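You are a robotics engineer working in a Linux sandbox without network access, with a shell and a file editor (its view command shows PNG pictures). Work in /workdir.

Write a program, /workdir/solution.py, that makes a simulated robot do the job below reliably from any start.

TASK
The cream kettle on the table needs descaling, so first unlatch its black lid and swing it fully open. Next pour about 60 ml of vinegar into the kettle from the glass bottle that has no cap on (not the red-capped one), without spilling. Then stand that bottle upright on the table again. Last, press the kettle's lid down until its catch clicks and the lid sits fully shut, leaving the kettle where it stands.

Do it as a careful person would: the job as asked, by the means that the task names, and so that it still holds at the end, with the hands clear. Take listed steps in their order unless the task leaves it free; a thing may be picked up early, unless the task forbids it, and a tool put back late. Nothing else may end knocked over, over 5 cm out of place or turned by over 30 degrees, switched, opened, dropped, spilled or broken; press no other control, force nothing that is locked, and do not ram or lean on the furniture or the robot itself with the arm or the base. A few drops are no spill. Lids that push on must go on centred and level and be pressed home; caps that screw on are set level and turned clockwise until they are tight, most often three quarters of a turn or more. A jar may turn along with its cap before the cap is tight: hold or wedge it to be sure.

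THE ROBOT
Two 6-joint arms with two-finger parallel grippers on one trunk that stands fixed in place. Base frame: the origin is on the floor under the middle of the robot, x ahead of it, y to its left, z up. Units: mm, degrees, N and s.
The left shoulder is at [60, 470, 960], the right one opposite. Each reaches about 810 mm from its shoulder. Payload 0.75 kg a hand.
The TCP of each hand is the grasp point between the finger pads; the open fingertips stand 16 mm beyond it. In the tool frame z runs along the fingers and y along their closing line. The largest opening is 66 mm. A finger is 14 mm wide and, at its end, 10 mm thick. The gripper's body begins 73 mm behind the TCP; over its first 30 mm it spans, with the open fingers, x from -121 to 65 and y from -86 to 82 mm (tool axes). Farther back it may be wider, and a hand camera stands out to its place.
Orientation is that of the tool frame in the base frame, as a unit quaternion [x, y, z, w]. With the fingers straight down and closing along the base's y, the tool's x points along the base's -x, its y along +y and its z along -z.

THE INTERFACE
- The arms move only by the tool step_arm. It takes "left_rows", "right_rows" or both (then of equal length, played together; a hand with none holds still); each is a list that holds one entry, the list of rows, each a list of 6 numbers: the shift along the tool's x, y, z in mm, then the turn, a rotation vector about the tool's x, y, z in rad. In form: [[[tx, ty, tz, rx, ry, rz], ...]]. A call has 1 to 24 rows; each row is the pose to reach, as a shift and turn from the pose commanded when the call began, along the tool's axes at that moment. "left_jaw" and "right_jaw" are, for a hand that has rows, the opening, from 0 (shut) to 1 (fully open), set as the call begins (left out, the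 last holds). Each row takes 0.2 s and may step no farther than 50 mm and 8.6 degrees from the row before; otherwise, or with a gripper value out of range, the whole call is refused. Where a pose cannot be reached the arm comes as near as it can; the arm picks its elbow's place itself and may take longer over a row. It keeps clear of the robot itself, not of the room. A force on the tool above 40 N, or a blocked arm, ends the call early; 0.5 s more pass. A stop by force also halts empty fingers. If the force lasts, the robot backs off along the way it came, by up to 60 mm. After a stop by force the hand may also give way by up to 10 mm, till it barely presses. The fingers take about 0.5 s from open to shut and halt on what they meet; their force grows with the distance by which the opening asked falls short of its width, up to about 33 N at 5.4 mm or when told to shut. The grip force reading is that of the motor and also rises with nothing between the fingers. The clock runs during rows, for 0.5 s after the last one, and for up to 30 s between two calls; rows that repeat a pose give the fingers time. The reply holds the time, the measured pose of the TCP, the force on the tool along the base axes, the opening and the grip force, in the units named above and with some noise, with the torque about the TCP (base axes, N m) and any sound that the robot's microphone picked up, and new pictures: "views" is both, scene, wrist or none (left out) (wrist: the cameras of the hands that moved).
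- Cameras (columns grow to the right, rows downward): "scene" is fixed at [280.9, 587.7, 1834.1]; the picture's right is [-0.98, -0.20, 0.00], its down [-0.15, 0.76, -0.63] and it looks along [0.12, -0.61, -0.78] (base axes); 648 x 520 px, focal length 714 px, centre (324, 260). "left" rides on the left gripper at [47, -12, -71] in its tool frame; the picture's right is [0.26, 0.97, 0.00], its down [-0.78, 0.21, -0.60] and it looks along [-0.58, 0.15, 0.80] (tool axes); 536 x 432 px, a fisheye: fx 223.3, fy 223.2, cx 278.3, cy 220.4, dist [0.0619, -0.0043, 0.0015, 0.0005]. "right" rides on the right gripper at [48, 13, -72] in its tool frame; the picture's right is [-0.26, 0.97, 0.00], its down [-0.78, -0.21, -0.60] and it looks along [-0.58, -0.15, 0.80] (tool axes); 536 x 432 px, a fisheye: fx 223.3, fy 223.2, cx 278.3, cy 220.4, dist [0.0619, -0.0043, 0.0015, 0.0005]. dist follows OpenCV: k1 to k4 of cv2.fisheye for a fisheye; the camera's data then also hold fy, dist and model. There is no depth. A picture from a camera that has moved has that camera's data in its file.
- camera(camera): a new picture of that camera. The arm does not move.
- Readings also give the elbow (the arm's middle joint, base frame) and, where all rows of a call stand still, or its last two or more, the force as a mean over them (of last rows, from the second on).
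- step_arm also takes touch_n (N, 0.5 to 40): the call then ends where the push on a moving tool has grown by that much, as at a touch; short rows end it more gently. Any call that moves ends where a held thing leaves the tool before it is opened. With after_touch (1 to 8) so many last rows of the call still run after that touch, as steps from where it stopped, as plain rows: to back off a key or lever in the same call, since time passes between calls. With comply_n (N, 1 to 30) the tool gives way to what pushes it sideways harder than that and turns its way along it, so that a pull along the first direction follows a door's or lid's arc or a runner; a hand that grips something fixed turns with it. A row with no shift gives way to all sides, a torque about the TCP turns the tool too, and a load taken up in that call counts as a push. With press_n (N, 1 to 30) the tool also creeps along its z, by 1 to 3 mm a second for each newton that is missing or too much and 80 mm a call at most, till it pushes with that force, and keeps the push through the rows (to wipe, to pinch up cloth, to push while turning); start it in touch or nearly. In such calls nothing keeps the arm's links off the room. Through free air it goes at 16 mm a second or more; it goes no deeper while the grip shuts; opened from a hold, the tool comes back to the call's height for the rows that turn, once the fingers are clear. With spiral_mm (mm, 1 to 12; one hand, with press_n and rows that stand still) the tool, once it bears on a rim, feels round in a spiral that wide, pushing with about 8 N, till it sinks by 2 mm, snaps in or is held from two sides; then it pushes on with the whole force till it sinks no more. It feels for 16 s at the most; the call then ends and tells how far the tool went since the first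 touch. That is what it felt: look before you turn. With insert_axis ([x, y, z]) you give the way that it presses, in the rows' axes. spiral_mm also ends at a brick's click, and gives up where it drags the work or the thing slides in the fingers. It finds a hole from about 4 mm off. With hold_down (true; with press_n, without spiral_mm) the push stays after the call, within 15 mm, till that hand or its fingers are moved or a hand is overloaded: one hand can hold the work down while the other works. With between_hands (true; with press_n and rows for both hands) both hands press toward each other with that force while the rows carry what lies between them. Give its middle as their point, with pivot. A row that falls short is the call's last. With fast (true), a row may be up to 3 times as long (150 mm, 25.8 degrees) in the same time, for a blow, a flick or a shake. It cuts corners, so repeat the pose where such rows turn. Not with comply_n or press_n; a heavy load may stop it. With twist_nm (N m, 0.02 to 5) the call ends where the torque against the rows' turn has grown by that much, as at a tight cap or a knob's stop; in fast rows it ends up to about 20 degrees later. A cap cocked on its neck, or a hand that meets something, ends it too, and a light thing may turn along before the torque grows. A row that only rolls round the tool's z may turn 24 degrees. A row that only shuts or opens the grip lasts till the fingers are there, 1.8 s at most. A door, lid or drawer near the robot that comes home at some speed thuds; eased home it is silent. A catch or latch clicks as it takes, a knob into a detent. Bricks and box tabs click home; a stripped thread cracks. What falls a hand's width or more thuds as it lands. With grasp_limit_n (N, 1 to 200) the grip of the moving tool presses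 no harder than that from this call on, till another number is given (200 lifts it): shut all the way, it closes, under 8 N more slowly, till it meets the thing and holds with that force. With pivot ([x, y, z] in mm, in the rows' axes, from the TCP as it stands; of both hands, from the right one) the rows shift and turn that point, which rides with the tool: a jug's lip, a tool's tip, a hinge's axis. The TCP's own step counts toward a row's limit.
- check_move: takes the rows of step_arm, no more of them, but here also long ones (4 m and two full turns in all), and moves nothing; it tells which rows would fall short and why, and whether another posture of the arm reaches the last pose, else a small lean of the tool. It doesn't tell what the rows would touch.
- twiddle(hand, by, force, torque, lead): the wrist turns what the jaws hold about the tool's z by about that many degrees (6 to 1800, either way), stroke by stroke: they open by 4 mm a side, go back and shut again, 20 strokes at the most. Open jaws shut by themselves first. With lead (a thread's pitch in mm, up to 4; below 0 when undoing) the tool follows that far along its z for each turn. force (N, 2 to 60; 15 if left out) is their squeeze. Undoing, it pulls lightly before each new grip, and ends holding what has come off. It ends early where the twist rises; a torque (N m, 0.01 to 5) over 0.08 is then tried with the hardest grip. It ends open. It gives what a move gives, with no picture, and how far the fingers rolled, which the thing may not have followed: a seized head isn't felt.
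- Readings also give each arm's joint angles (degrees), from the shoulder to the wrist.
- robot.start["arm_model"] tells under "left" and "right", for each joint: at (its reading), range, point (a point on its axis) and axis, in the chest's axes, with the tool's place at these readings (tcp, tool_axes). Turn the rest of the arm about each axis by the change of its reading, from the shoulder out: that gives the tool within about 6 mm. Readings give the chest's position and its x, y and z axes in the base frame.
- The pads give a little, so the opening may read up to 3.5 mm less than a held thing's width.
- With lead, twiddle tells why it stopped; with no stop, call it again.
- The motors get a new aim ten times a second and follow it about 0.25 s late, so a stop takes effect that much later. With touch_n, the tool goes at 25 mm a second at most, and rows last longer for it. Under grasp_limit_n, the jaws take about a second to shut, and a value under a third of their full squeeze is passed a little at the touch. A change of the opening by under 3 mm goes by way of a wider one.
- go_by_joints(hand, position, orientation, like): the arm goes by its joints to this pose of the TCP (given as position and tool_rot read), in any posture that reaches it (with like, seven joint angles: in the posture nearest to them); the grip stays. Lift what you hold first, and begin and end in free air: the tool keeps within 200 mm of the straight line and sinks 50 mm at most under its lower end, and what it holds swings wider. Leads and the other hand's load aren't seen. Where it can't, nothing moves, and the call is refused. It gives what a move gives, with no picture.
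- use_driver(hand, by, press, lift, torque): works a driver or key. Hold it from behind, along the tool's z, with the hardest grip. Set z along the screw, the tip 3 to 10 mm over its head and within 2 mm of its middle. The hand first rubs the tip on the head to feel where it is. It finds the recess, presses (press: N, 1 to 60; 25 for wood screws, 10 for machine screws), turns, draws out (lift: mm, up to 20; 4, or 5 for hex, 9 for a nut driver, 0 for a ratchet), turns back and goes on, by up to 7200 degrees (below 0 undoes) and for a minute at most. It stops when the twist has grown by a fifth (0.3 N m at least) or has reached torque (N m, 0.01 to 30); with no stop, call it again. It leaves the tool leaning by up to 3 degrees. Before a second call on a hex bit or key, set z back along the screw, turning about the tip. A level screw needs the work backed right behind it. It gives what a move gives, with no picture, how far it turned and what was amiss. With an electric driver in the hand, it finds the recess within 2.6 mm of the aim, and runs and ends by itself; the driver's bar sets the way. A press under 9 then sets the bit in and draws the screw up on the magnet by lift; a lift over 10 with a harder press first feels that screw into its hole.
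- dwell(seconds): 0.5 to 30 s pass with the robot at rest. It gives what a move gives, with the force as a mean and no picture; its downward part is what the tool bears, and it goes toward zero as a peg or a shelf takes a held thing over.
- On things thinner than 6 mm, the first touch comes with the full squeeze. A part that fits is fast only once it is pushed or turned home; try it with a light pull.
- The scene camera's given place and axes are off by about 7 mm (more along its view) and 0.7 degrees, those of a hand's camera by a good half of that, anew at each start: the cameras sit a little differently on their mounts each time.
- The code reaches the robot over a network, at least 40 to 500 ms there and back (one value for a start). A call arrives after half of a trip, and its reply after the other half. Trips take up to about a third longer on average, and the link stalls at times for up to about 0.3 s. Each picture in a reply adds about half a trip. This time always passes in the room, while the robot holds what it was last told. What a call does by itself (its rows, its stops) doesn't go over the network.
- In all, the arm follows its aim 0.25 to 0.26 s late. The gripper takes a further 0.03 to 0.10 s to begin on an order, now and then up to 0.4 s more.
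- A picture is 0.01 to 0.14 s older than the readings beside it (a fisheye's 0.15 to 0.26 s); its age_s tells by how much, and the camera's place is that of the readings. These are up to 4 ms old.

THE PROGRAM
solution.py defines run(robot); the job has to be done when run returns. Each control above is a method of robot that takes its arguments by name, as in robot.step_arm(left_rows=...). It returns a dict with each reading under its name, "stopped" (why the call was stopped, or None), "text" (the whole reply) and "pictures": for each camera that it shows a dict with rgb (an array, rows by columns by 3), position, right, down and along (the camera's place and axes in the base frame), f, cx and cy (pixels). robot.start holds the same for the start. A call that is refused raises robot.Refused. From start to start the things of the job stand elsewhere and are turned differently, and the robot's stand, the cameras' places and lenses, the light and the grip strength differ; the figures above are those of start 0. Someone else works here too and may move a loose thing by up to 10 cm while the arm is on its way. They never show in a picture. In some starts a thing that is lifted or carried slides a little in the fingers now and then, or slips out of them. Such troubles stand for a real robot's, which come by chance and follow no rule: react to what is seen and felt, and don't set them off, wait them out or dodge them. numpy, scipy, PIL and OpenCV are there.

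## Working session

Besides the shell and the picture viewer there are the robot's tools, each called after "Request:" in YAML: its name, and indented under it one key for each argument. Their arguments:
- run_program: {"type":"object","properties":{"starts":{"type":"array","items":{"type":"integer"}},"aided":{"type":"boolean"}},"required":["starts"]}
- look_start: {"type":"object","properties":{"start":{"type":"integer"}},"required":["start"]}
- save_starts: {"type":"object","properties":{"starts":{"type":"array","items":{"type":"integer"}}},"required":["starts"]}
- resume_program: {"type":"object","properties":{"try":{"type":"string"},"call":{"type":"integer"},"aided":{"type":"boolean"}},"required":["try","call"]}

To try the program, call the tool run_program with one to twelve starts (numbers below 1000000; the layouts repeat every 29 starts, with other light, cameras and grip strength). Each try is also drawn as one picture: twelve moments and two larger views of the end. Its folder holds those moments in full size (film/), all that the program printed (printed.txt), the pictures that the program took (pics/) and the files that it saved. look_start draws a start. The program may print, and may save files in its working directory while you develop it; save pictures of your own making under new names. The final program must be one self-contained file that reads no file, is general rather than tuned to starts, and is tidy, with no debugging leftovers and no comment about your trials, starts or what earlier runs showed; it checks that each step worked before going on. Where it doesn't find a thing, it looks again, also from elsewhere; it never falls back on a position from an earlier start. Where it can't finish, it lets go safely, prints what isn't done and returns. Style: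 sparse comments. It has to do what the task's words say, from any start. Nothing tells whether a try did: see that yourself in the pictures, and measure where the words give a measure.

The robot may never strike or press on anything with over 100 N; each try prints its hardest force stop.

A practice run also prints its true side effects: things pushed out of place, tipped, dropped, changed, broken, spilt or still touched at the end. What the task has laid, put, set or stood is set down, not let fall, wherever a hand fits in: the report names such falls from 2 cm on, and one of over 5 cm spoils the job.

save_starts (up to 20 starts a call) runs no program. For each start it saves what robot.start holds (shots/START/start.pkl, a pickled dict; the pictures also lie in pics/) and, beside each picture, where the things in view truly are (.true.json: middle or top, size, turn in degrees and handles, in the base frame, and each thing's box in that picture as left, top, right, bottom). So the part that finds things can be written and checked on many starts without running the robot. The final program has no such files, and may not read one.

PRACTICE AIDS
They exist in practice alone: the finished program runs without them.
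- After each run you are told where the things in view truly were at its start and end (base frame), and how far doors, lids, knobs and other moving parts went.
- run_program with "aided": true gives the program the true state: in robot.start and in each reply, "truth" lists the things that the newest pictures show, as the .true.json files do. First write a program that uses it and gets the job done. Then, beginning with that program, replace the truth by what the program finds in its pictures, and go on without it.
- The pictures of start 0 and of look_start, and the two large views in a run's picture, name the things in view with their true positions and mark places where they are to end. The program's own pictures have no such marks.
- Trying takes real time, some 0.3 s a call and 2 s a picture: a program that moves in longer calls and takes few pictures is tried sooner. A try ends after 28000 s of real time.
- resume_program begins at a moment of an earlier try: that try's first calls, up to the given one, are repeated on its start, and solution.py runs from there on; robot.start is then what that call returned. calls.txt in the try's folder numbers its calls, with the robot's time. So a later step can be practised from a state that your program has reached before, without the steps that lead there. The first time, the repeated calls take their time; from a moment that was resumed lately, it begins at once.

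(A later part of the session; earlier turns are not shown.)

```bash
cd /workdir && sed -n 1,620p solution.py
```

```text
"""Open the kettle's lid, pour in about 60 ml of vinegar, stand the bottle again and press the lid shut.

The things are found by fitting their outlines to the pictures. One hand works while the other watches it.
The vinegar is dosed by tilt, and checked by its level in the bottle after each pour.
"""
import contextlib
import copy
import math

import cv2
import numpy as np
from scipy.optimize import least_squares
from scipy.spatial.distance import cdist
from scipy.spatial.transform import Rotation

X, Y, UP = np.eye(3)


# ---- Geometry ----

def norm(v):
    v = np.asarray(v, float)
    return v / np.maximum(np.linalg.norm(v, axis=-1, keepdims=True), 1e-9)


def turn(axis, deg):
    return cv2.Rodrigues(norm(axis) * math.radians(deg))[0]


def rotvec(R):
    return Rotation.from_matrix(R).as_rotvec()


def pose(R=np.eye(3), p=(0, 0, 0)):
    T = np.eye(4)
    T[:3, :3], T[:3, 3] = R, p
    return T


def shift(*p):
    return pose(p=p)


def nudge(x):
    return pose(cv2.Rodrigues(np.radians(x[3:6]))[0], x[:3])


def inv(T):
    return pose(T[:3, :3].T, -T[:3, :3].T @ T[:3, 3])


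def apply(T, points):
    return np.asarray(points, float) @ T[:3, :3].T + T[:3, 3]


def heading(deg):
    return turn(UP, deg)[:, 0]


def bearing(v):
    return math.degrees(math.atan2(v[1], v[0]))


def gap(A, B):
    return np.linalg.norm(A[:3, 3] - B[:3, 3]), math.degrees(np.linalg.norm(rotvec(A[:3, :3].T @ B[:3, :3])))


def line(A, B, mm=30.0, deg=6.0):
    d, a = gap(A, B)
    n, w = max(1, math.ceil(max(d / mm, a / deg))), rotvec(A[:3, :3].T @ B[:3, :3])
    return [pose(A[:3, :3] @ cv2.Rodrigues(w * s)[0], A[:3, 3] + s * (B[:3, 3] - A[:3, 3]))
            for s in np.arange(1, n + 1) / n]


def spaced(points, n):
    """n points along a polyline, with their tangents."""
    points = np.asarray(points, float)
    s = np.r_[0, np.cumsum(np.linalg.norm(np.diff(points, axis=0), axis=1))]
    t, h = (np.arange(n) + 0.5) / n * s[-1], s[-1] / n / 2
    before, here, after = (np.column_stack([np.interp(t + d, s, c) for c in points.T]) for d in (-h, 0, h))
    return here, norm(after - before)


def circle(r, z, n, lo=0.0, hi=360.0):
    """Points, tangents and outward directions of a level arc."""
    a = np.radians(lo + (np.arange(n) + 0.5) / n * (hi - lo))
    out = np.column_stack([np.cos(a), np.sin(a), 0 * a])
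    return out * r + UP * z, np.cross(UP, out), out


def to_revolved(P, profile):
    """Signed distance to a solid of revolution given as (z, r) pairs."""
    r, z = np.hypot(P[..., 0], P[..., 1]), P[..., 2]
    side = r - np.interp(z, profile[:, 0], profile[:, 1])
    ends = np.maximum(profile[0, 0] - z, z - profile[-1, 0])
    return np.hypot(np.maximum(side, 0), np.maximum(ends, 0)) + np.minimum(np.maximum(side, ends), 0)


def to_polyline(P, corners):
    corners, best = np.asarray(corners, float), np.inf
    for a, b in zip(corners, corners[1:]):
        s = np.clip((P - a) @ (b - a) / ((b - a) @ (b - a)), 0, 1)
        best = np.minimum(best, ((P - a - s[..., None] * (b - a)) ** 2).sum(-1))
    return np.sqrt(best)


# ---- The arms' kinematics ----

SHOULDER = {'left': np.array([60.0, 470.0, 960.0]), 'right': np.array([60.0, -470.0, 960.0])}
UPPER, FORE, HAND = (60.0, 300.0), 300.0, 200.0
LOW = np.array([-175, -104, 2, -175, -105, -175.0])
HIGH = np.array([175, 70, 178, 175, 126, 175.0])
JOINT_STEP = np.array([3.5, 3.5, 4.5, 7, 7, 7])
SIGNS = {'left': np.array([-1, 1, 1, -1, 1, -1.0]), 'right': np.ones(6)}
LEVEL = turn(Y, 90)


def tool_axes(azimuth, dip, roll=0.0):
    """Fingers point along the azimuth, dipped below the horizon; unrolled, the camera is underneath."""
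    return turn(UP, azimuth) @ turn(Y, dip) @ LEVEL @ turn(UP, roll)


def forward(side, q):
    """Tool pose, elbow and wrist for six joint angles."""
    R = turn(UP, q[0]) @ turn(Y, q[1])
    elbow = SHOULDER[side] + R @ [UPPER[0], 0, UPPER[1]]
    R = R @ turn(Y, q[2] - 90)
    wrist = elbow + R[:, 0] * FORE
    R = R @ turn(X, q[3]) @ turn(Y, q[4]) @ turn(X, q[5])
    return pose(R @ LEVEL, wrist + R[:, 0] * HAND), elbow, wrist


def postures(side, T, spare=0.0):
    """The joint angles, elbow up and that far within their ranges, that reach a tool pose."""
    w = T[:3, 3] - HAND * T[:3, 2] - SHOULDER[side]
    out, d, upper = math.hypot(w[0], w[1]), np.linalg.norm(w), math.hypot(*UPPER)
    if not 60 < d < upper + FORE - 0.5:
        return []
    lean = math.degrees(math.atan2(*UPPER))
    a0 = bearing(w)
    a1 = math.degrees(math.atan2(out, w[2]) - math.acos((upper ** 2 + d * d - FORE ** 2) / (2 * upper * d))) - lean
    a2 = 180 - math.degrees(math.acos((upper ** 2 + FORE ** 2 - d * d) / (2 * upper * FORE))) + lean
    M = (turn(UP, a0) @ turn(Y, a1 + a2 - 90)).T @ T[:3, :3] @ LEVEL.T
    found = []
    for s in (1, -1):
        wrist = np.degrees([math.atan2(s * M[1, 0], -s * M[2, 0]), s * math.acos(min(max(M[0, 0], -1), 1)),
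                            math.atan2(s * M[0, 1], s * M[0, 2])])
        q = np.array([a0, a1, a2, *wrist])
        if np.all(q > LOW + spare) and np.all(q < HIGH - spare):
            found.append(q)
    return found


def follow(side, path, q, spare=0.0, jump=40.0):
    """Joint angles along a path of poses, or None where the arm cannot follow it smoothly."""
    qs = []
    for T in path:
        options = [o for o in postures(side, T, spare) if np.abs(o - q).max() < jump]
        if not options:
            return None
        q = options[0]
        qs.append(q)
    return np.array(qs)


def compromise(side, T, q):
    """For a pose that the arm cannot take from q: a posture that keeps its place and gives up some of its turn."""
    def misses(p):
        D = inv(T) @ forward(side, p)[0]
        return np.r_[3 * D[:3, 3], np.degrees(rotvec(D[:3, :3])), 0.15 * (p - q)]

    return least_squares(misses, np.clip(q, LOW + 2.1, HIGH - 2.1), bounds=(LOW + 2, HIGH - 2)).x


def nearest(qs, q):
    return min(qs, key=lambda other: np.abs(other - q).sum())


def timed(corners, pace=1.0):
    """Rows of joint angles through the corners, easing in and out. A wrist that comes straight only bends."""
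    corners = np.array(corners)
    for i, (a, b) in enumerate(zip(corners, corners[1:])):
        if a[4] * b[4] < 0 and abs(a[4]) > 2:
            straight = np.tile(a + (b - a) * a[4] / (a[4] - b[4]), (4, 1))
            straight[:, 4] = np.sign(a[4]) * np.array([10, 4, -4, -10])
            return np.vstack([timed([*corners[:i + 1], straight[0]], pace), straight[1:3],
                              timed([straight[3], *corners[i + 1:]], pace)])
    s = np.r_[0, np.cumsum(np.abs(np.diff(corners, axis=0) / JOINT_STEP).max(1) / pace + 1e-6)]
    steps = np.r_[0.3, 0.65, np.ones(max(0, math.ceil(s[-1] - 1.9))), 0.65, 0.3]
    return np.column_stack([np.interp(np.cumsum(steps) / steps.sum() * s[-1], s, c) for c in corners.T])


# ---- Fitting outlines to pictures ----

STEP, ANY, DARK, LIGHT = range(4)
KIND, WEIGHT = 12, 13


def edges(P, along, bright=UP, kind=STEP, weight=1.0):
    """Outline rows: place, tangent, way to the brighter side, motion with the shape's setting, kind, weight."""
    rest = [np.broadcast_to(v, (len(P), n)) for v, n in ((along, 3), (bright, 3), (0, 3), (kind, 1), (weight, 1))]
    return np.hstack([P, *rest])


def moved(T, E):
    return np.hstack([apply(T, E[:, :3]), (E[:, 3:12].reshape(-1, 3) @ T[:3, :3].T).reshape(-1, 9), E[:, 12:]])


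def flanks(profile, n, eye, **kw):
    """Both sides of a surface of revolution, given as (z, r) pairs, as seen from the eye."""
    zr, t = spaced(profile, n)
    z, r, nr, nz = zr[:, 0], zr[:, 1], t[:, 0], -t[:, 1]
    c = (r - nz * (eye[2] - z) / np.maximum(nr, 1e-6)) / max(math.hypot(eye[0], eye[1]), 1e-6)
    parts = []
    for s in (-1, 1):
        a = math.atan2(eye[1], eye[0]) + s * np.arccos(np.clip(c, -1, 1))
        out = np.column_stack([np.cos(a), np.sin(a), 0 * a])
        P, N = out * r[:, None] + UP * z[:, None], out * nr[:, None] + UP * nz[:, None]
        E = edges(P, norm(np.cross(N, eye - P)), N, **kw)
        E[:, WEIGHT] *= np.abs(c) < 0.98
        parts.append(E)
    return np.vstack(parts)


def tube(centres, along, radius, eye, **kw):
    to_eye = eye - centres
    flat = to_eye - along * np.sum(to_eye * along, 1, keepdims=True)
    k = np.minimum(radius / np.linalg.norm(flat, axis=1, keepdims=True), 0.99)
    parts = []
    for s in (-1, 1):
        N = s * norm(np.cross(along, to_eye)) * np.sqrt(1 - k * k) + norm(flat) * k
        E = edges(centres + radius * N, along, N, **kw)
        E[:, WEIGHT] *= np.linalg.norm(flat, axis=1) > 0.3 * np.linalg.norm(to_eye, axis=1)
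        parts.append(E)
    return np.vstack(parts)


def sample(image, uv):
    uv = uv.astype(np.float32)
    return cv2.remap(image, uv[..., 0], uv[..., 1], cv2.INTER_LINEAR, borderMode=cv2.BORDER_REPLICATE)


def clearness(response, level, contrast):
    c = np.maximum(response, 0) / ((level + 30) * contrast)
    return c * c / (1 + c * c)


class View:
    """One picture and its lens. The camera sits at body @ mount; body is the hand, or the scene camera itself."""

    def __init__(self, pic, body=None, mount=np.eye(4)):
        self.rgb = np.asarray(pic['rgb'])[..., :3].astype(np.float32)
        self.smooth = cv2.GaussianBlur(self.rgb, (0, 0), 0.6)
        self.f, self.c = np.array([pic['f'], pic.get('fy', pic['f'])]), np.array([pic['cx'], pic['cy']])
        self.dist = pic['dist'] if pic.get('model') == 'fisheye' else None
        if body is None:
            axes = np.column_stack([pic['right'], pic['down'], pic['along']])
            body = pose(Rotation.from_matrix(axes).as_matrix(), pic['position'])
        self.body, self.mount, self.maps = body, mount, {}
        self.usable = np.zeros(self.rgb.shape[:2], np.uint8)
        self.usable[4:-4, 4:-4] = 1

    def about(self, body, camera):
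        """The same picture, with the camera at that pose and its errors reckoned about another body."""
        view = copy.copy(self)
        view.body, view.mount = body, inv(body) @ camera
        return view

    def pixels(self, P):
        """Pixels of points given in the camera's frame."""
        if self.dist is None:
            return P[..., :2] / np.maximum(P[..., 2:], 1.0) * self.f + self.c
        r = np.maximum(np.hypot(P[..., 0], P[..., 1]), 1e-9)
        t, k = np.arctan2(r, P[..., 2]), self.dist
        bent = t * (1 + t * t * (k[0] + t * t * (k[1] + t * t * (k[2] + t * t * k[3]))))
        return P[..., :2] * (bent / r)[..., None] * self.f + self.c

    def indices(self, uv):
        h, w = self.usable.shape
        return np.clip(uv[..., 1] + 0.5, 0, h - 1).astype(int), np.clip(uv[..., 0] + 0.5, 0, w - 1).astype(int)

    def shows(self, uv):
        return self.usable[self.indices(uv)] > 0

    def hide(self, balls):
        P = apply(inv(self.body @ self.mount), balls[:, :3])
        for (u, v), radius in zip(self.pixels(P), self.f[0] * np.maximum(balls[:, 3], 15) / np.maximum(P[:, 2], 100)):
            cv2.circle(self.usable, (int(u), int(v)), int(radius), 0, -1)

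    def project(self, E):
        """Pixels and unit normals (to the brighter side) of an outline given in the camera's frame."""
        uv = self.pixels(E[:, :3])
        t = norm(self.pixels(E[:, :3] + 0.5 * E[:, 3:6]) - uv)
        n = np.column_stack([t[:, 1], -t[:, 0]])
        side = np.sum((self.pixels(E[:, :3] + 0.5 * E[:, 6:9]) - uv) * n, 1)
        return uv, n * np.where(side < 0, -1, 1)[:, None]

    def nearest_edges(self, E, reach, contrast):
        """For each outline point: where the likeliest edge lies along its normal, and how clear it is."""
        uv, n = self.project(E)
        s = np.arange(-reach - 2, reach + 2.1, 0.5)
        across, t = uv[:, None] + s[:, None] * n[:, None], np.column_stack([-n[:, 1], n[:, 0]])
        p = sum(sample(self.smooth, across + k * t[:, None]) for k in (-1.5, 0, 1.5)) / 3
        odd, even = p[:, 5:-1] - p[:, 1:-5], 1.6 * (p[:, 3:-3] - (p[:, :-6] + p[:, 6:]) / 2)
        raw = np.choose(E[:, KIND, None].astype(int),
                        [odd.mean(2), np.sqrt((odd ** 2 + even ** 2).mean(2)), -even.mean(2), even.mean(2)])
        a, b, c = raw[:, :-2], raw[:, 1:-1], raw[:, 2:]
        where = s[4:-4] + 0.25 * np.clip((a - c) / np.minimum(a - 2 * b + c, -1e-6), -1, 1)
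        clear = clearness(b, p[:, 4:-4].mean(2), contrast) * ((b >= a) & (b > c))
        k, rows = (clear * np.exp(-1.5 * (where / reach) ** 2)).argmax(1), np.arange(len(E))
        return uv + where[rows, k, None] * n, n, clear[rows, k]

    def edge_maps(self, contrast, slack):
        """How clear an edge of each kind and of each of 16 directions lies within slack pixels."""
        if (contrast, slack) not in self.maps:
            g = cv2.GaussianBlur(self.rgb.mean(2), (0, 0), 1.0)
            gx, gy, gxx, gxy, gyy = (cv2.Sobel(g, -1, *d) / 4 for d in ((1, 0), (0, 1), (2, 0), (1, 1), (0, 2)))
            maps = np.zeros((4, 16) + g.shape, np.uint8)
            disc = cv2.getStructuringElement(cv2.MORPH_ELLIPSE, (2 * slack + 1,) * 2)
            for k in range(8):
                c, s = math.cos(k * math.pi / 8), math.sin(k * math.pi / 8)
                odd, aside = 1.3 * (gx * c + gy * s), 1.3 * np.abs(gy * c - gx * s)
                bend = 3 * (gxx * c * c + 2 * gxy * c * s + gyy * s * s)
                even = np.abs(bend) - np.abs(3 * (gxx + gyy) - bend)
                either = np.maximum(np.abs(odd) - aside, even)
                for kind, slots, response in ((STEP, [k], odd - aside), (STEP, [k + 8], -odd - aside),
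                                              (ANY, [k, k + 8], either), (DARK, [k, k + 8], even * (bend > 0)),
                                              (LIGHT, [k, k + 8], even * (bend < 0))):
                    clear = (255 * clearness(response, g, contrast)).astype(np.uint8)
                    maps[kind, slots] = cv2.blur(cv2.dilate(clear, disc), (3, 3))
            self.maps[contrast, slack] = maps
        return self.maps[contrast, slack]

    def merits(self, E, P, contrast, slack):
        """How well the outline E matches when its points are put at each of the placings P."""
        n = self.project(E)[1]
        slot = np.round(np.arctan2(n[:, 1], n[:, 0]) * 8 / math.pi).astype(int) % 16
        at = self.indices(self.pixels(P))
        w = self.usable[at] * E[:, WEIGHT]
        found = self.edge_maps(contrast, slack)[(E[:, KIND].astype(int), slot) + at] / 255
        return (found * w).sum(-1) / (0.6 * w.sum(-1) + 0.4 * E[:, WEIGHT].sum() + 1e-6)


class Fit:
    """A shape placed in a view. The unknowns: the error of the camera's body (6), the shape's slide and
    turn on the table (3) and its setting (1); spread says how far each may be off."""

    def __init__(self, view, shape, place, setting, spread, x=(0,) * 10):
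        self.view, self.shape, self.start, self.setting0 = view, shape, place, setting
        self.spread, self.x = np.maximum(spread, 1e-3), np.array(x, float)

    def placed(self, x):
        T = self.start @ pose(turn(UP, x[8]))
        T[:2, 3] += x[6:8]
        return T

    def in_body(self, x):
        return inv(self.view.body @ nudge(x)) @ self.placed(x)

    def in_camera(self, x):
        return inv(self.view.mount) @ self.in_body(x)

    place = property(lambda self: self.placed(self.x))
    held = property(lambda self: self.in_body(self.x))
    setting = property(lambda self: self.setting0 + self.x[9])

    def outline(self):
        T = self.in_camera(self.x)
        E = self.shape.outline(inv(T)[:3, 3], self.setting)
        return E[E[:, WEIGHT] > 0]

    def refine(self, reaches=(8, 6, 4, 3, 3)):
        view = self.view
        for reach in reaches:
            E, x0 = self.outline(), self.x.copy()
            seen = moved(self.in_camera(x0), E)
            weight = E[:, WEIGHT] * view.shows(view.pixels(seen[:, :3]))
            target, n, clear = view.nearest_edges(seen, reach, self.shape.contrast)

            def misses(x):
                P = apply(self.in_camera(x), E[:, :3] + (x[9] - x0[9]) * E[:, 9:12])
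                return np.sum((view.pixels(P) - target) * n, 1)

            r = misses(x0)
            J = np.column_stack([(misses(x0 + 0.01 * d) - r) / 0.01 for d in np.eye(10)])
            dx, prior = np.zeros(10), (0.6 + reach / 4) ** 2 / self.spread ** 2
            for scale in (reach / 2, reach / 3, reach / 4, reach / 5, reach / 5):
                w = weight * clear / (1 + ((r + J @ dx) / scale) ** 2)
                H = J.T @ (J * w[:, None]) + np.diag(prior)
                dx = -np.linalg.solve(H, J.T @ (w * r) + prior * x0)
            self.x = x0 + dx
        support = weight @ (clear * np.exp(-0.5 * (r + J @ dx) ** 2))
        possible = 0.6 * weight.sum() + 0.4 * E[:, WEIGHT].sum() + 5
        self.merit = support / possible - 0.002 * np.sum((self.x / self.spread) ** 2)
        return self

    def search(self, keep=4, tries=6000):
        """Draw placings within the spread, then refine the likeliest of them."""
        E, T = self.outline(), self.in_camera(self.x)
        seen = moved(T, E)
        J = np.stack([(apply(self.in_camera(self.x + 0.01 * d), E[:, :3] + 0.01 * d[9] * E[:, 9:12]) - seen[:, :3]) * 100
                      for d in np.eye(10)])
        rng = np.random.default_rng(0)
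        xs = rng.normal(size=(tries, 10)) * self.spread * 1.2
        seeds = np.zeros((1, 10))
        for slack, count, narrow in ((5, 40, 0.25), (3, 4 * keep, 0)):
            xs = np.vstack([xs, seeds])
            P = (seen[:, :3] + np.tensordot(xs, J, 1)).astype(np.float32)
            merit = self.view.merits(seen, P, self.shape.contrast, slack) - 0.002 * np.sum((xs / self.spread) ** 2, 1)
            seeds = xs[np.argsort(-merit)[:count]]
            xs = (seeds + rng.normal(size=(tries // 2 // count, count, 10)) * self.spread * narrow).reshape(-1, 10)
        chosen = []
        for x in seeds:
            uv = self.view.pixels(seen[:, :3] + np.tensordot(x, J, 1))
            if len(chosen) < keep and all(np.abs(uv - other).mean() > 2.5 for _, other in chosen):
                chosen.append((x, uv))
        fits = [Fit(self.view, self.shape, self.start, self.setting0, self.spread, self.x + x).refine((12, 8, 6, 4, 3, 3))
                for x in [x for x, _ in chosen] + [0]]
        return max(fits, key=lambda fit: fit.merit)


def scan(view, shape, setting, low, high, height, step, slack, keep, yaw=0.0):
    """The likeliest places for a shape that stands at that height anywhere between two corners."""
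    camera = inv(view.body @ view.mount)
    span = np.arange(-45, 45, step) + step / 2
    offsets = np.stack(np.meshgrid(span, span, [0]), -1).reshape(-1, 3)
    places, merits = [], []
    for x in np.arange(low[0] + 45, high[0] + 45, 90):
        for y in np.arange(low[1] + 45, high[1] + 45, 90):
            T = camera @ pose(turn(UP, yaw), [x, y, height])
            if view.shows(view.pixels(apply(T, [[0, 0, 0], [0, 0, 100], [0, 0, 200]]))).any():
                E = shape.outline(inv(T)[:3, 3], setting)
                E = moved(T, E[E[:, WEIGHT] > 0])
                merits += list(view.merits(E, E[:, :3] + (offsets @ camera[:3, :3].T)[:, None], shape.contrast, slack))
                places += list(offsets + [x, y, height])
    places, merits, best = np.array(places), np.array(merits), []
    while len(best) < keep and len(merits) and merits.max() > 0:
        best.append((places[merits.argmax()], merits.max()))
        merits[np.linalg.norm(places - best[-1][0], axis=1) < 25] = 0
    return best


# ---- The things, each in its own frame with the origin on the table ----

TABLE = 820.0
HINGE, KNOB, OPEN = np.array([58.0, 0, 199.0]), np.array([-14.5, 0, 220.5]), 82.0


def lid_frame(deg):
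    return pose(p=HINGE) @ pose(turn(Y, deg)) @ pose(p=-HINGE)


def facing(E, eye):
    return np.sum(norm(E[:, :2]) * norm(eye - E[:, :3])[:, :2], 1)


class Kettle:
    """x points to the handle; the setting is the lid's angle."""
    name, contrast = 'kettle', 0.2
    wall = np.array([[16, 78.1], [30, 77.8], [60, 74.5], [100, 70.1], [140, 65.9], [170, 61.7], [190, 58.6]])
    dome = np.array([[199.3, 56.2], [204.5, 45], [207.6, 30], [208.8, 15]])
    handle = np.insert([[66, 179.4], [100.3, 177.4], [111, 175], [117.8, 169.2], [120.5, 160.1], [126, 77.4],
                        [124.7, 62.2], [118.4, 51.2], [107.1, 44.6], [84, 37.1]], 1, 0, axis=1)
    knob = np.array([-13.8, 0, 0])

    @classmethod
    def marks(cls, eye):
        """The black foot and the water gauge."""
        band, t, out = circle(78.4, 15.5, 44)
        z = np.linspace(39.3, 137.2, 7)
        r = np.interp(z, *cls.wall.T) + 0.5
        gauge = []
        for s, end in ((-1, 33.3), (1, 143.2)):
            P = np.column_stack([np.sqrt(r * r - 12.2 ** 2), 0 * z + s * 12.2, z])
            gauge += [edges(P, norm(np.gradient(P, axis=0)), s * Y),
                      edges(*circle(np.interp(end, *cls.wall.T) + 0.5, end, 2, -5, 5)[:2], UP * s)]
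        E = np.vstack([edges(band, t, UP - 0.3 * out), edges(circle(77.4, 0, 44)[0], t, 0.3 * out - UP),
                       moved(pose(turn(UP, -102.4)), np.vstack(gauge))])
        E[:, WEIGHT] *= facing(E, eye) > -0.05 - 0.1 * (E[:, 2] > 5)
        return E

    @classmethod
    def body(cls, eye, deg):
        sides = flanks(cls.wall, 14, eye, kind=ANY)
        sides[:, WEIGHT] *= (sides[:, 2] < 150) | (sides[:, 0] > -40)
        a = np.linspace(-180, 180, 181)
        r = np.interp(np.abs(a), [0, 3, 6, 12, 18, 26, 34, 42, 55], [80.1, 79, 76.2, 70, 64.9, 59.9, 58.1, 57.4, 58.9])
        rim = np.column_stack([-r * np.cos(np.radians(a)), r * np.sin(np.radians(a)), 189.8 + 0.187 * (r - 58.9)])
        lip = edges(*spaced(rim, 48), kind=ANY, weight=0.6)
        lip[:, WEIGHT] *= lip[:, 0] < (50 if deg > 10 else -36)
        return np.vstack([sides, tube(*spaced(cls.handle, 24), 11.1, eye), lip])

    @classmethod
    def lid(cls, eye):
        """The plate and the knob, in the lid's frame."""
        top = flanks(cls.dome, 8, eye)
        top[:, WEIGHT] *= top[:, 0] > -39.9
        plate = np.vstack([tube(*circle(56.2, 196.5, 36, -135.2, 135.2)[:2], 2.8, eye), top,
                           tube(*spaced([[-39.9, -39.6, 196.5], [-39.9, 39.6, 196.5]], 9), 2.8, eye)])
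        head = np.vstack([tube(*circle(7.2, 220.1, 14)[:2], 4.5, eye - cls.knob, kind=ANY),
                          flanks([[212, 5.2], [217, 5.2]], 2, eye - cls.knob)])
        return plate, moved(pose(p=cls.knob), head)

    @classmethod
    def outline(cls, eye, deg):
        L, marks = lid_frame(deg), cls.marks(eye)
        plate, head = cls.lid(apply(inv(L), eye))
        lid = np.vstack([plate, head])
        lid[:, 9:12] = np.cross(Y, lid[:, :3] - HINGE) * math.pi / 180
        E, heads = np.vstack([marks, cls.body(eye, deg), moved(L, lid)]), slice(-len(head), None)

        # Along each line of sight: drop the edges that are hidden, or black on black.
        start = E[:, :3] + 1.5 * norm(E[:, 6:9])
        start[:len(marks)] = marks[:, :3] + 2 * norm(marks[:, :3] * [1, 1, 0])
        t = np.r_[np.arange(-120, -10, 5), np.arange(-10, 10, 2), np.arange(10, 160, 5)]
        Q = start[:, None] + t[:, None] * norm(eye - start)[:, None]
        cream = to_revolved(Q, np.vstack([[0, 76.4], cls.wall, [193, 57]])) < -0.5
        cream &= (Q[..., 2] < 150) | (np.hypot(Q[..., 0], Q[..., 1]) > 53)
        P = apply(inv(L), Q)
        black = (to_revolved(P, np.vstack([[193.7, 56.2], [196.5, 59], cls.dome])) < 0) & (P[..., 0] > -42.7)
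        black |= to_polyline(Q, np.vstack([[55, 0, 180], cls.handle[1:-1], [72, 0, 38]])) < 10.1
        black |= to_polyline(Q, [HINGE - 15 * Y, HINGE + 15 * Y]) < 5
        cap = np.hypot(np.maximum(np.hypot(P[..., 0] - cls.knob[0], P[..., 1]) - 7.2, 0), P[..., 2] - 220.1) < 4.5
        behind = (black | cap)[:, t < 0] & (np.cumsum(cream[:, t < 0][:, ::-1], 1)[:, ::-1] == 0)
        behind[:len(marks)], behind[heads] = False, cap[heads, t < 0]
        E[heads, WEIGHT] *= np.where(black[heads].any(1), 0.5, 1)
        E[:, WEIGHT] *= ~(cream | black | cap)[:, t >= 0].any(1) & ~behind.any(1)
        return E


class Pot(Kettle):
    """The kettle below its rim, which looks the same whatever the lid does."""

    @classmethod
    def outline(cls, eye, deg):
        E = super().outline(eye, deg)
        return E[~E[:, 9:12].any(1) & (E[:, 2] < 185)]


class Bottle:
    """The setting is the height of the vinegar; below zero, the vinegar is left out."""
    name, contrast, bore = 'bottle', 0.07, 26.9
    foot = dict(kind=ANY, weight=0.7)
    wall = [[4, 28.2], [103.6, 28.2], [120, 23.9], [135, 18.2], [150, 13.4], [160, 13.2]]

    @classmethod
    def outline(cls, eye, level):
        sides = [flanks(cls.wall, 22, eye, kind=ANY, weight=0.7),
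                 flanks([[168, 13.1], [181, 13.1]], 2, eye, kind=ANY, weight=0.7)]
        if eye[2] > 230:
            lip = edges(*circle(13.1, 183, 16)[:2], kind=DARK)
            ring = edges(*circle(15.4, 166.8, 20)[:2], kind=LIGHT, weight=1.5)
        else:
            lip = edges(*circle(13.1, 183, 16)[:2], kind=ANY, weight=0.4 if eye[2] < 90 else 1)
            ring = edges(*circle(17, 165, 28)[:2], kind=ANY, weight=2 if eye[2] < 90 else 1)
        foot = edges(*circle(27.3, 1.3, 24), **cls.foot)
        surface = edges(*circle(cls.bore, level, 32))
        surface[:, 9:12] = UP
        ring[:, WEIGHT] *= facing(ring, eye) > -0.3
        foot[:, WEIGHT] *= (facing(foot, eye) > 0) * (np.linalg.norm(eye) > 110)
        surface[:, WEIGHT] *= level > 0 and norm(eye - UP * level)[2] > 0.15
        return np.vstack(sides + [lip, ring, foot, surface])


class RaisedBottle(Bottle):
    """Held up over the table, the foot is darker than what lies behind it."""
    foot = dict(kind=STEP, weight=1.1)


# ---- The hands ----

MOUNT = {side: pose(Rotation.from_matrix([[0.256 * k, -0.7758, -0.5769], [0.9667, 0.2054 * k, 0.1526 * k],
                                          [0, -0.5967, 0.8025]]).as_matrix(), [48.2, -12.7 * k, -72.5])
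         for side, k in (('left', 1), ('right', -1))}


def on_finger(s, opening, x, z, out=0.0):
    return [x, s * (opening / 2 + out + 0.085 * (16 - z)), z]


class Fingers:
    """The fingers' edges as the hand's own camera sees them; the setting is the opening."""
    contrast = 0.6

    @staticmethod
    def outline(eye, opening):
        parts = []
        for s in (-1, 1):
            pieces = [((-1.6, 16.1), (-22.9, -48), [-1, -s / 2, 0], 16), ((8.8, 16.1), (-1.6, 16.1), [0, -0.3 * s, 1], 3)]
            if s * eye[1] < 0:
                pieces += [((8.8, 16.1), (22.2, -30), [1, 0, 0.3], 12), ((4, -56), (16, -56), UP, 4)]
            else:
                pieces += [((8.8, 16.1), (22.2, -30, 5), [1, s / 2, 0.5], 12)]
            parts += [edges(*spaced([on_finger(s, opening, *a), on_finger(s, opening, *b)], n), bright)
                      for a, b, bright, n in pieces]
        return np.vstack(parts)


def hand_view(pic, tool, mount, opening):
    """A hand camera's picture, less what the fingers and the lens's border hide."""
    view = View(pic, tool, mount)
    free = cv2.circle(np.zeros_like(view.usable), tuple(int(c) for c in view.c), 262, 1, -1)
    shape = [(8.8, 16, 2), (22, -30, 8), (27, -40, 16), (30, -50, 22), (24, -72, 24),
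             (-22, -72, 0), (-23, -48, 0), (-1.6, 16, 0)]
    for s in (-1, 1):
        for deep in (0, 1):
            corners = [on_finger(s, opening, x, z, out * deep) for x, z, out in shape + shape[:1]]
            uv = view.pixels(apply(inv(mount), spaced(corners, 150)[0]))
            cv2.fillPoly(free, [uv.round().astype(np.int32)], 0)
    view.usable &= cv2.erode(free, np.ones((9, 9), np.uint8))
    return view


def fit_mount(side, pic, opening):
    """Where the camera truly sits on the hand, from the fingers in its picture."""
    fit = Fit(View(pic, MOUNT[side]), Fingers, np.eye(4), opening, [3, 2, 5, 0.35, 0.35, 0.35, 0, 0, 0, 0])
    return inv(fit.search(tries=2000).held)


# ---- Finding the things anywhere on the table ----
```

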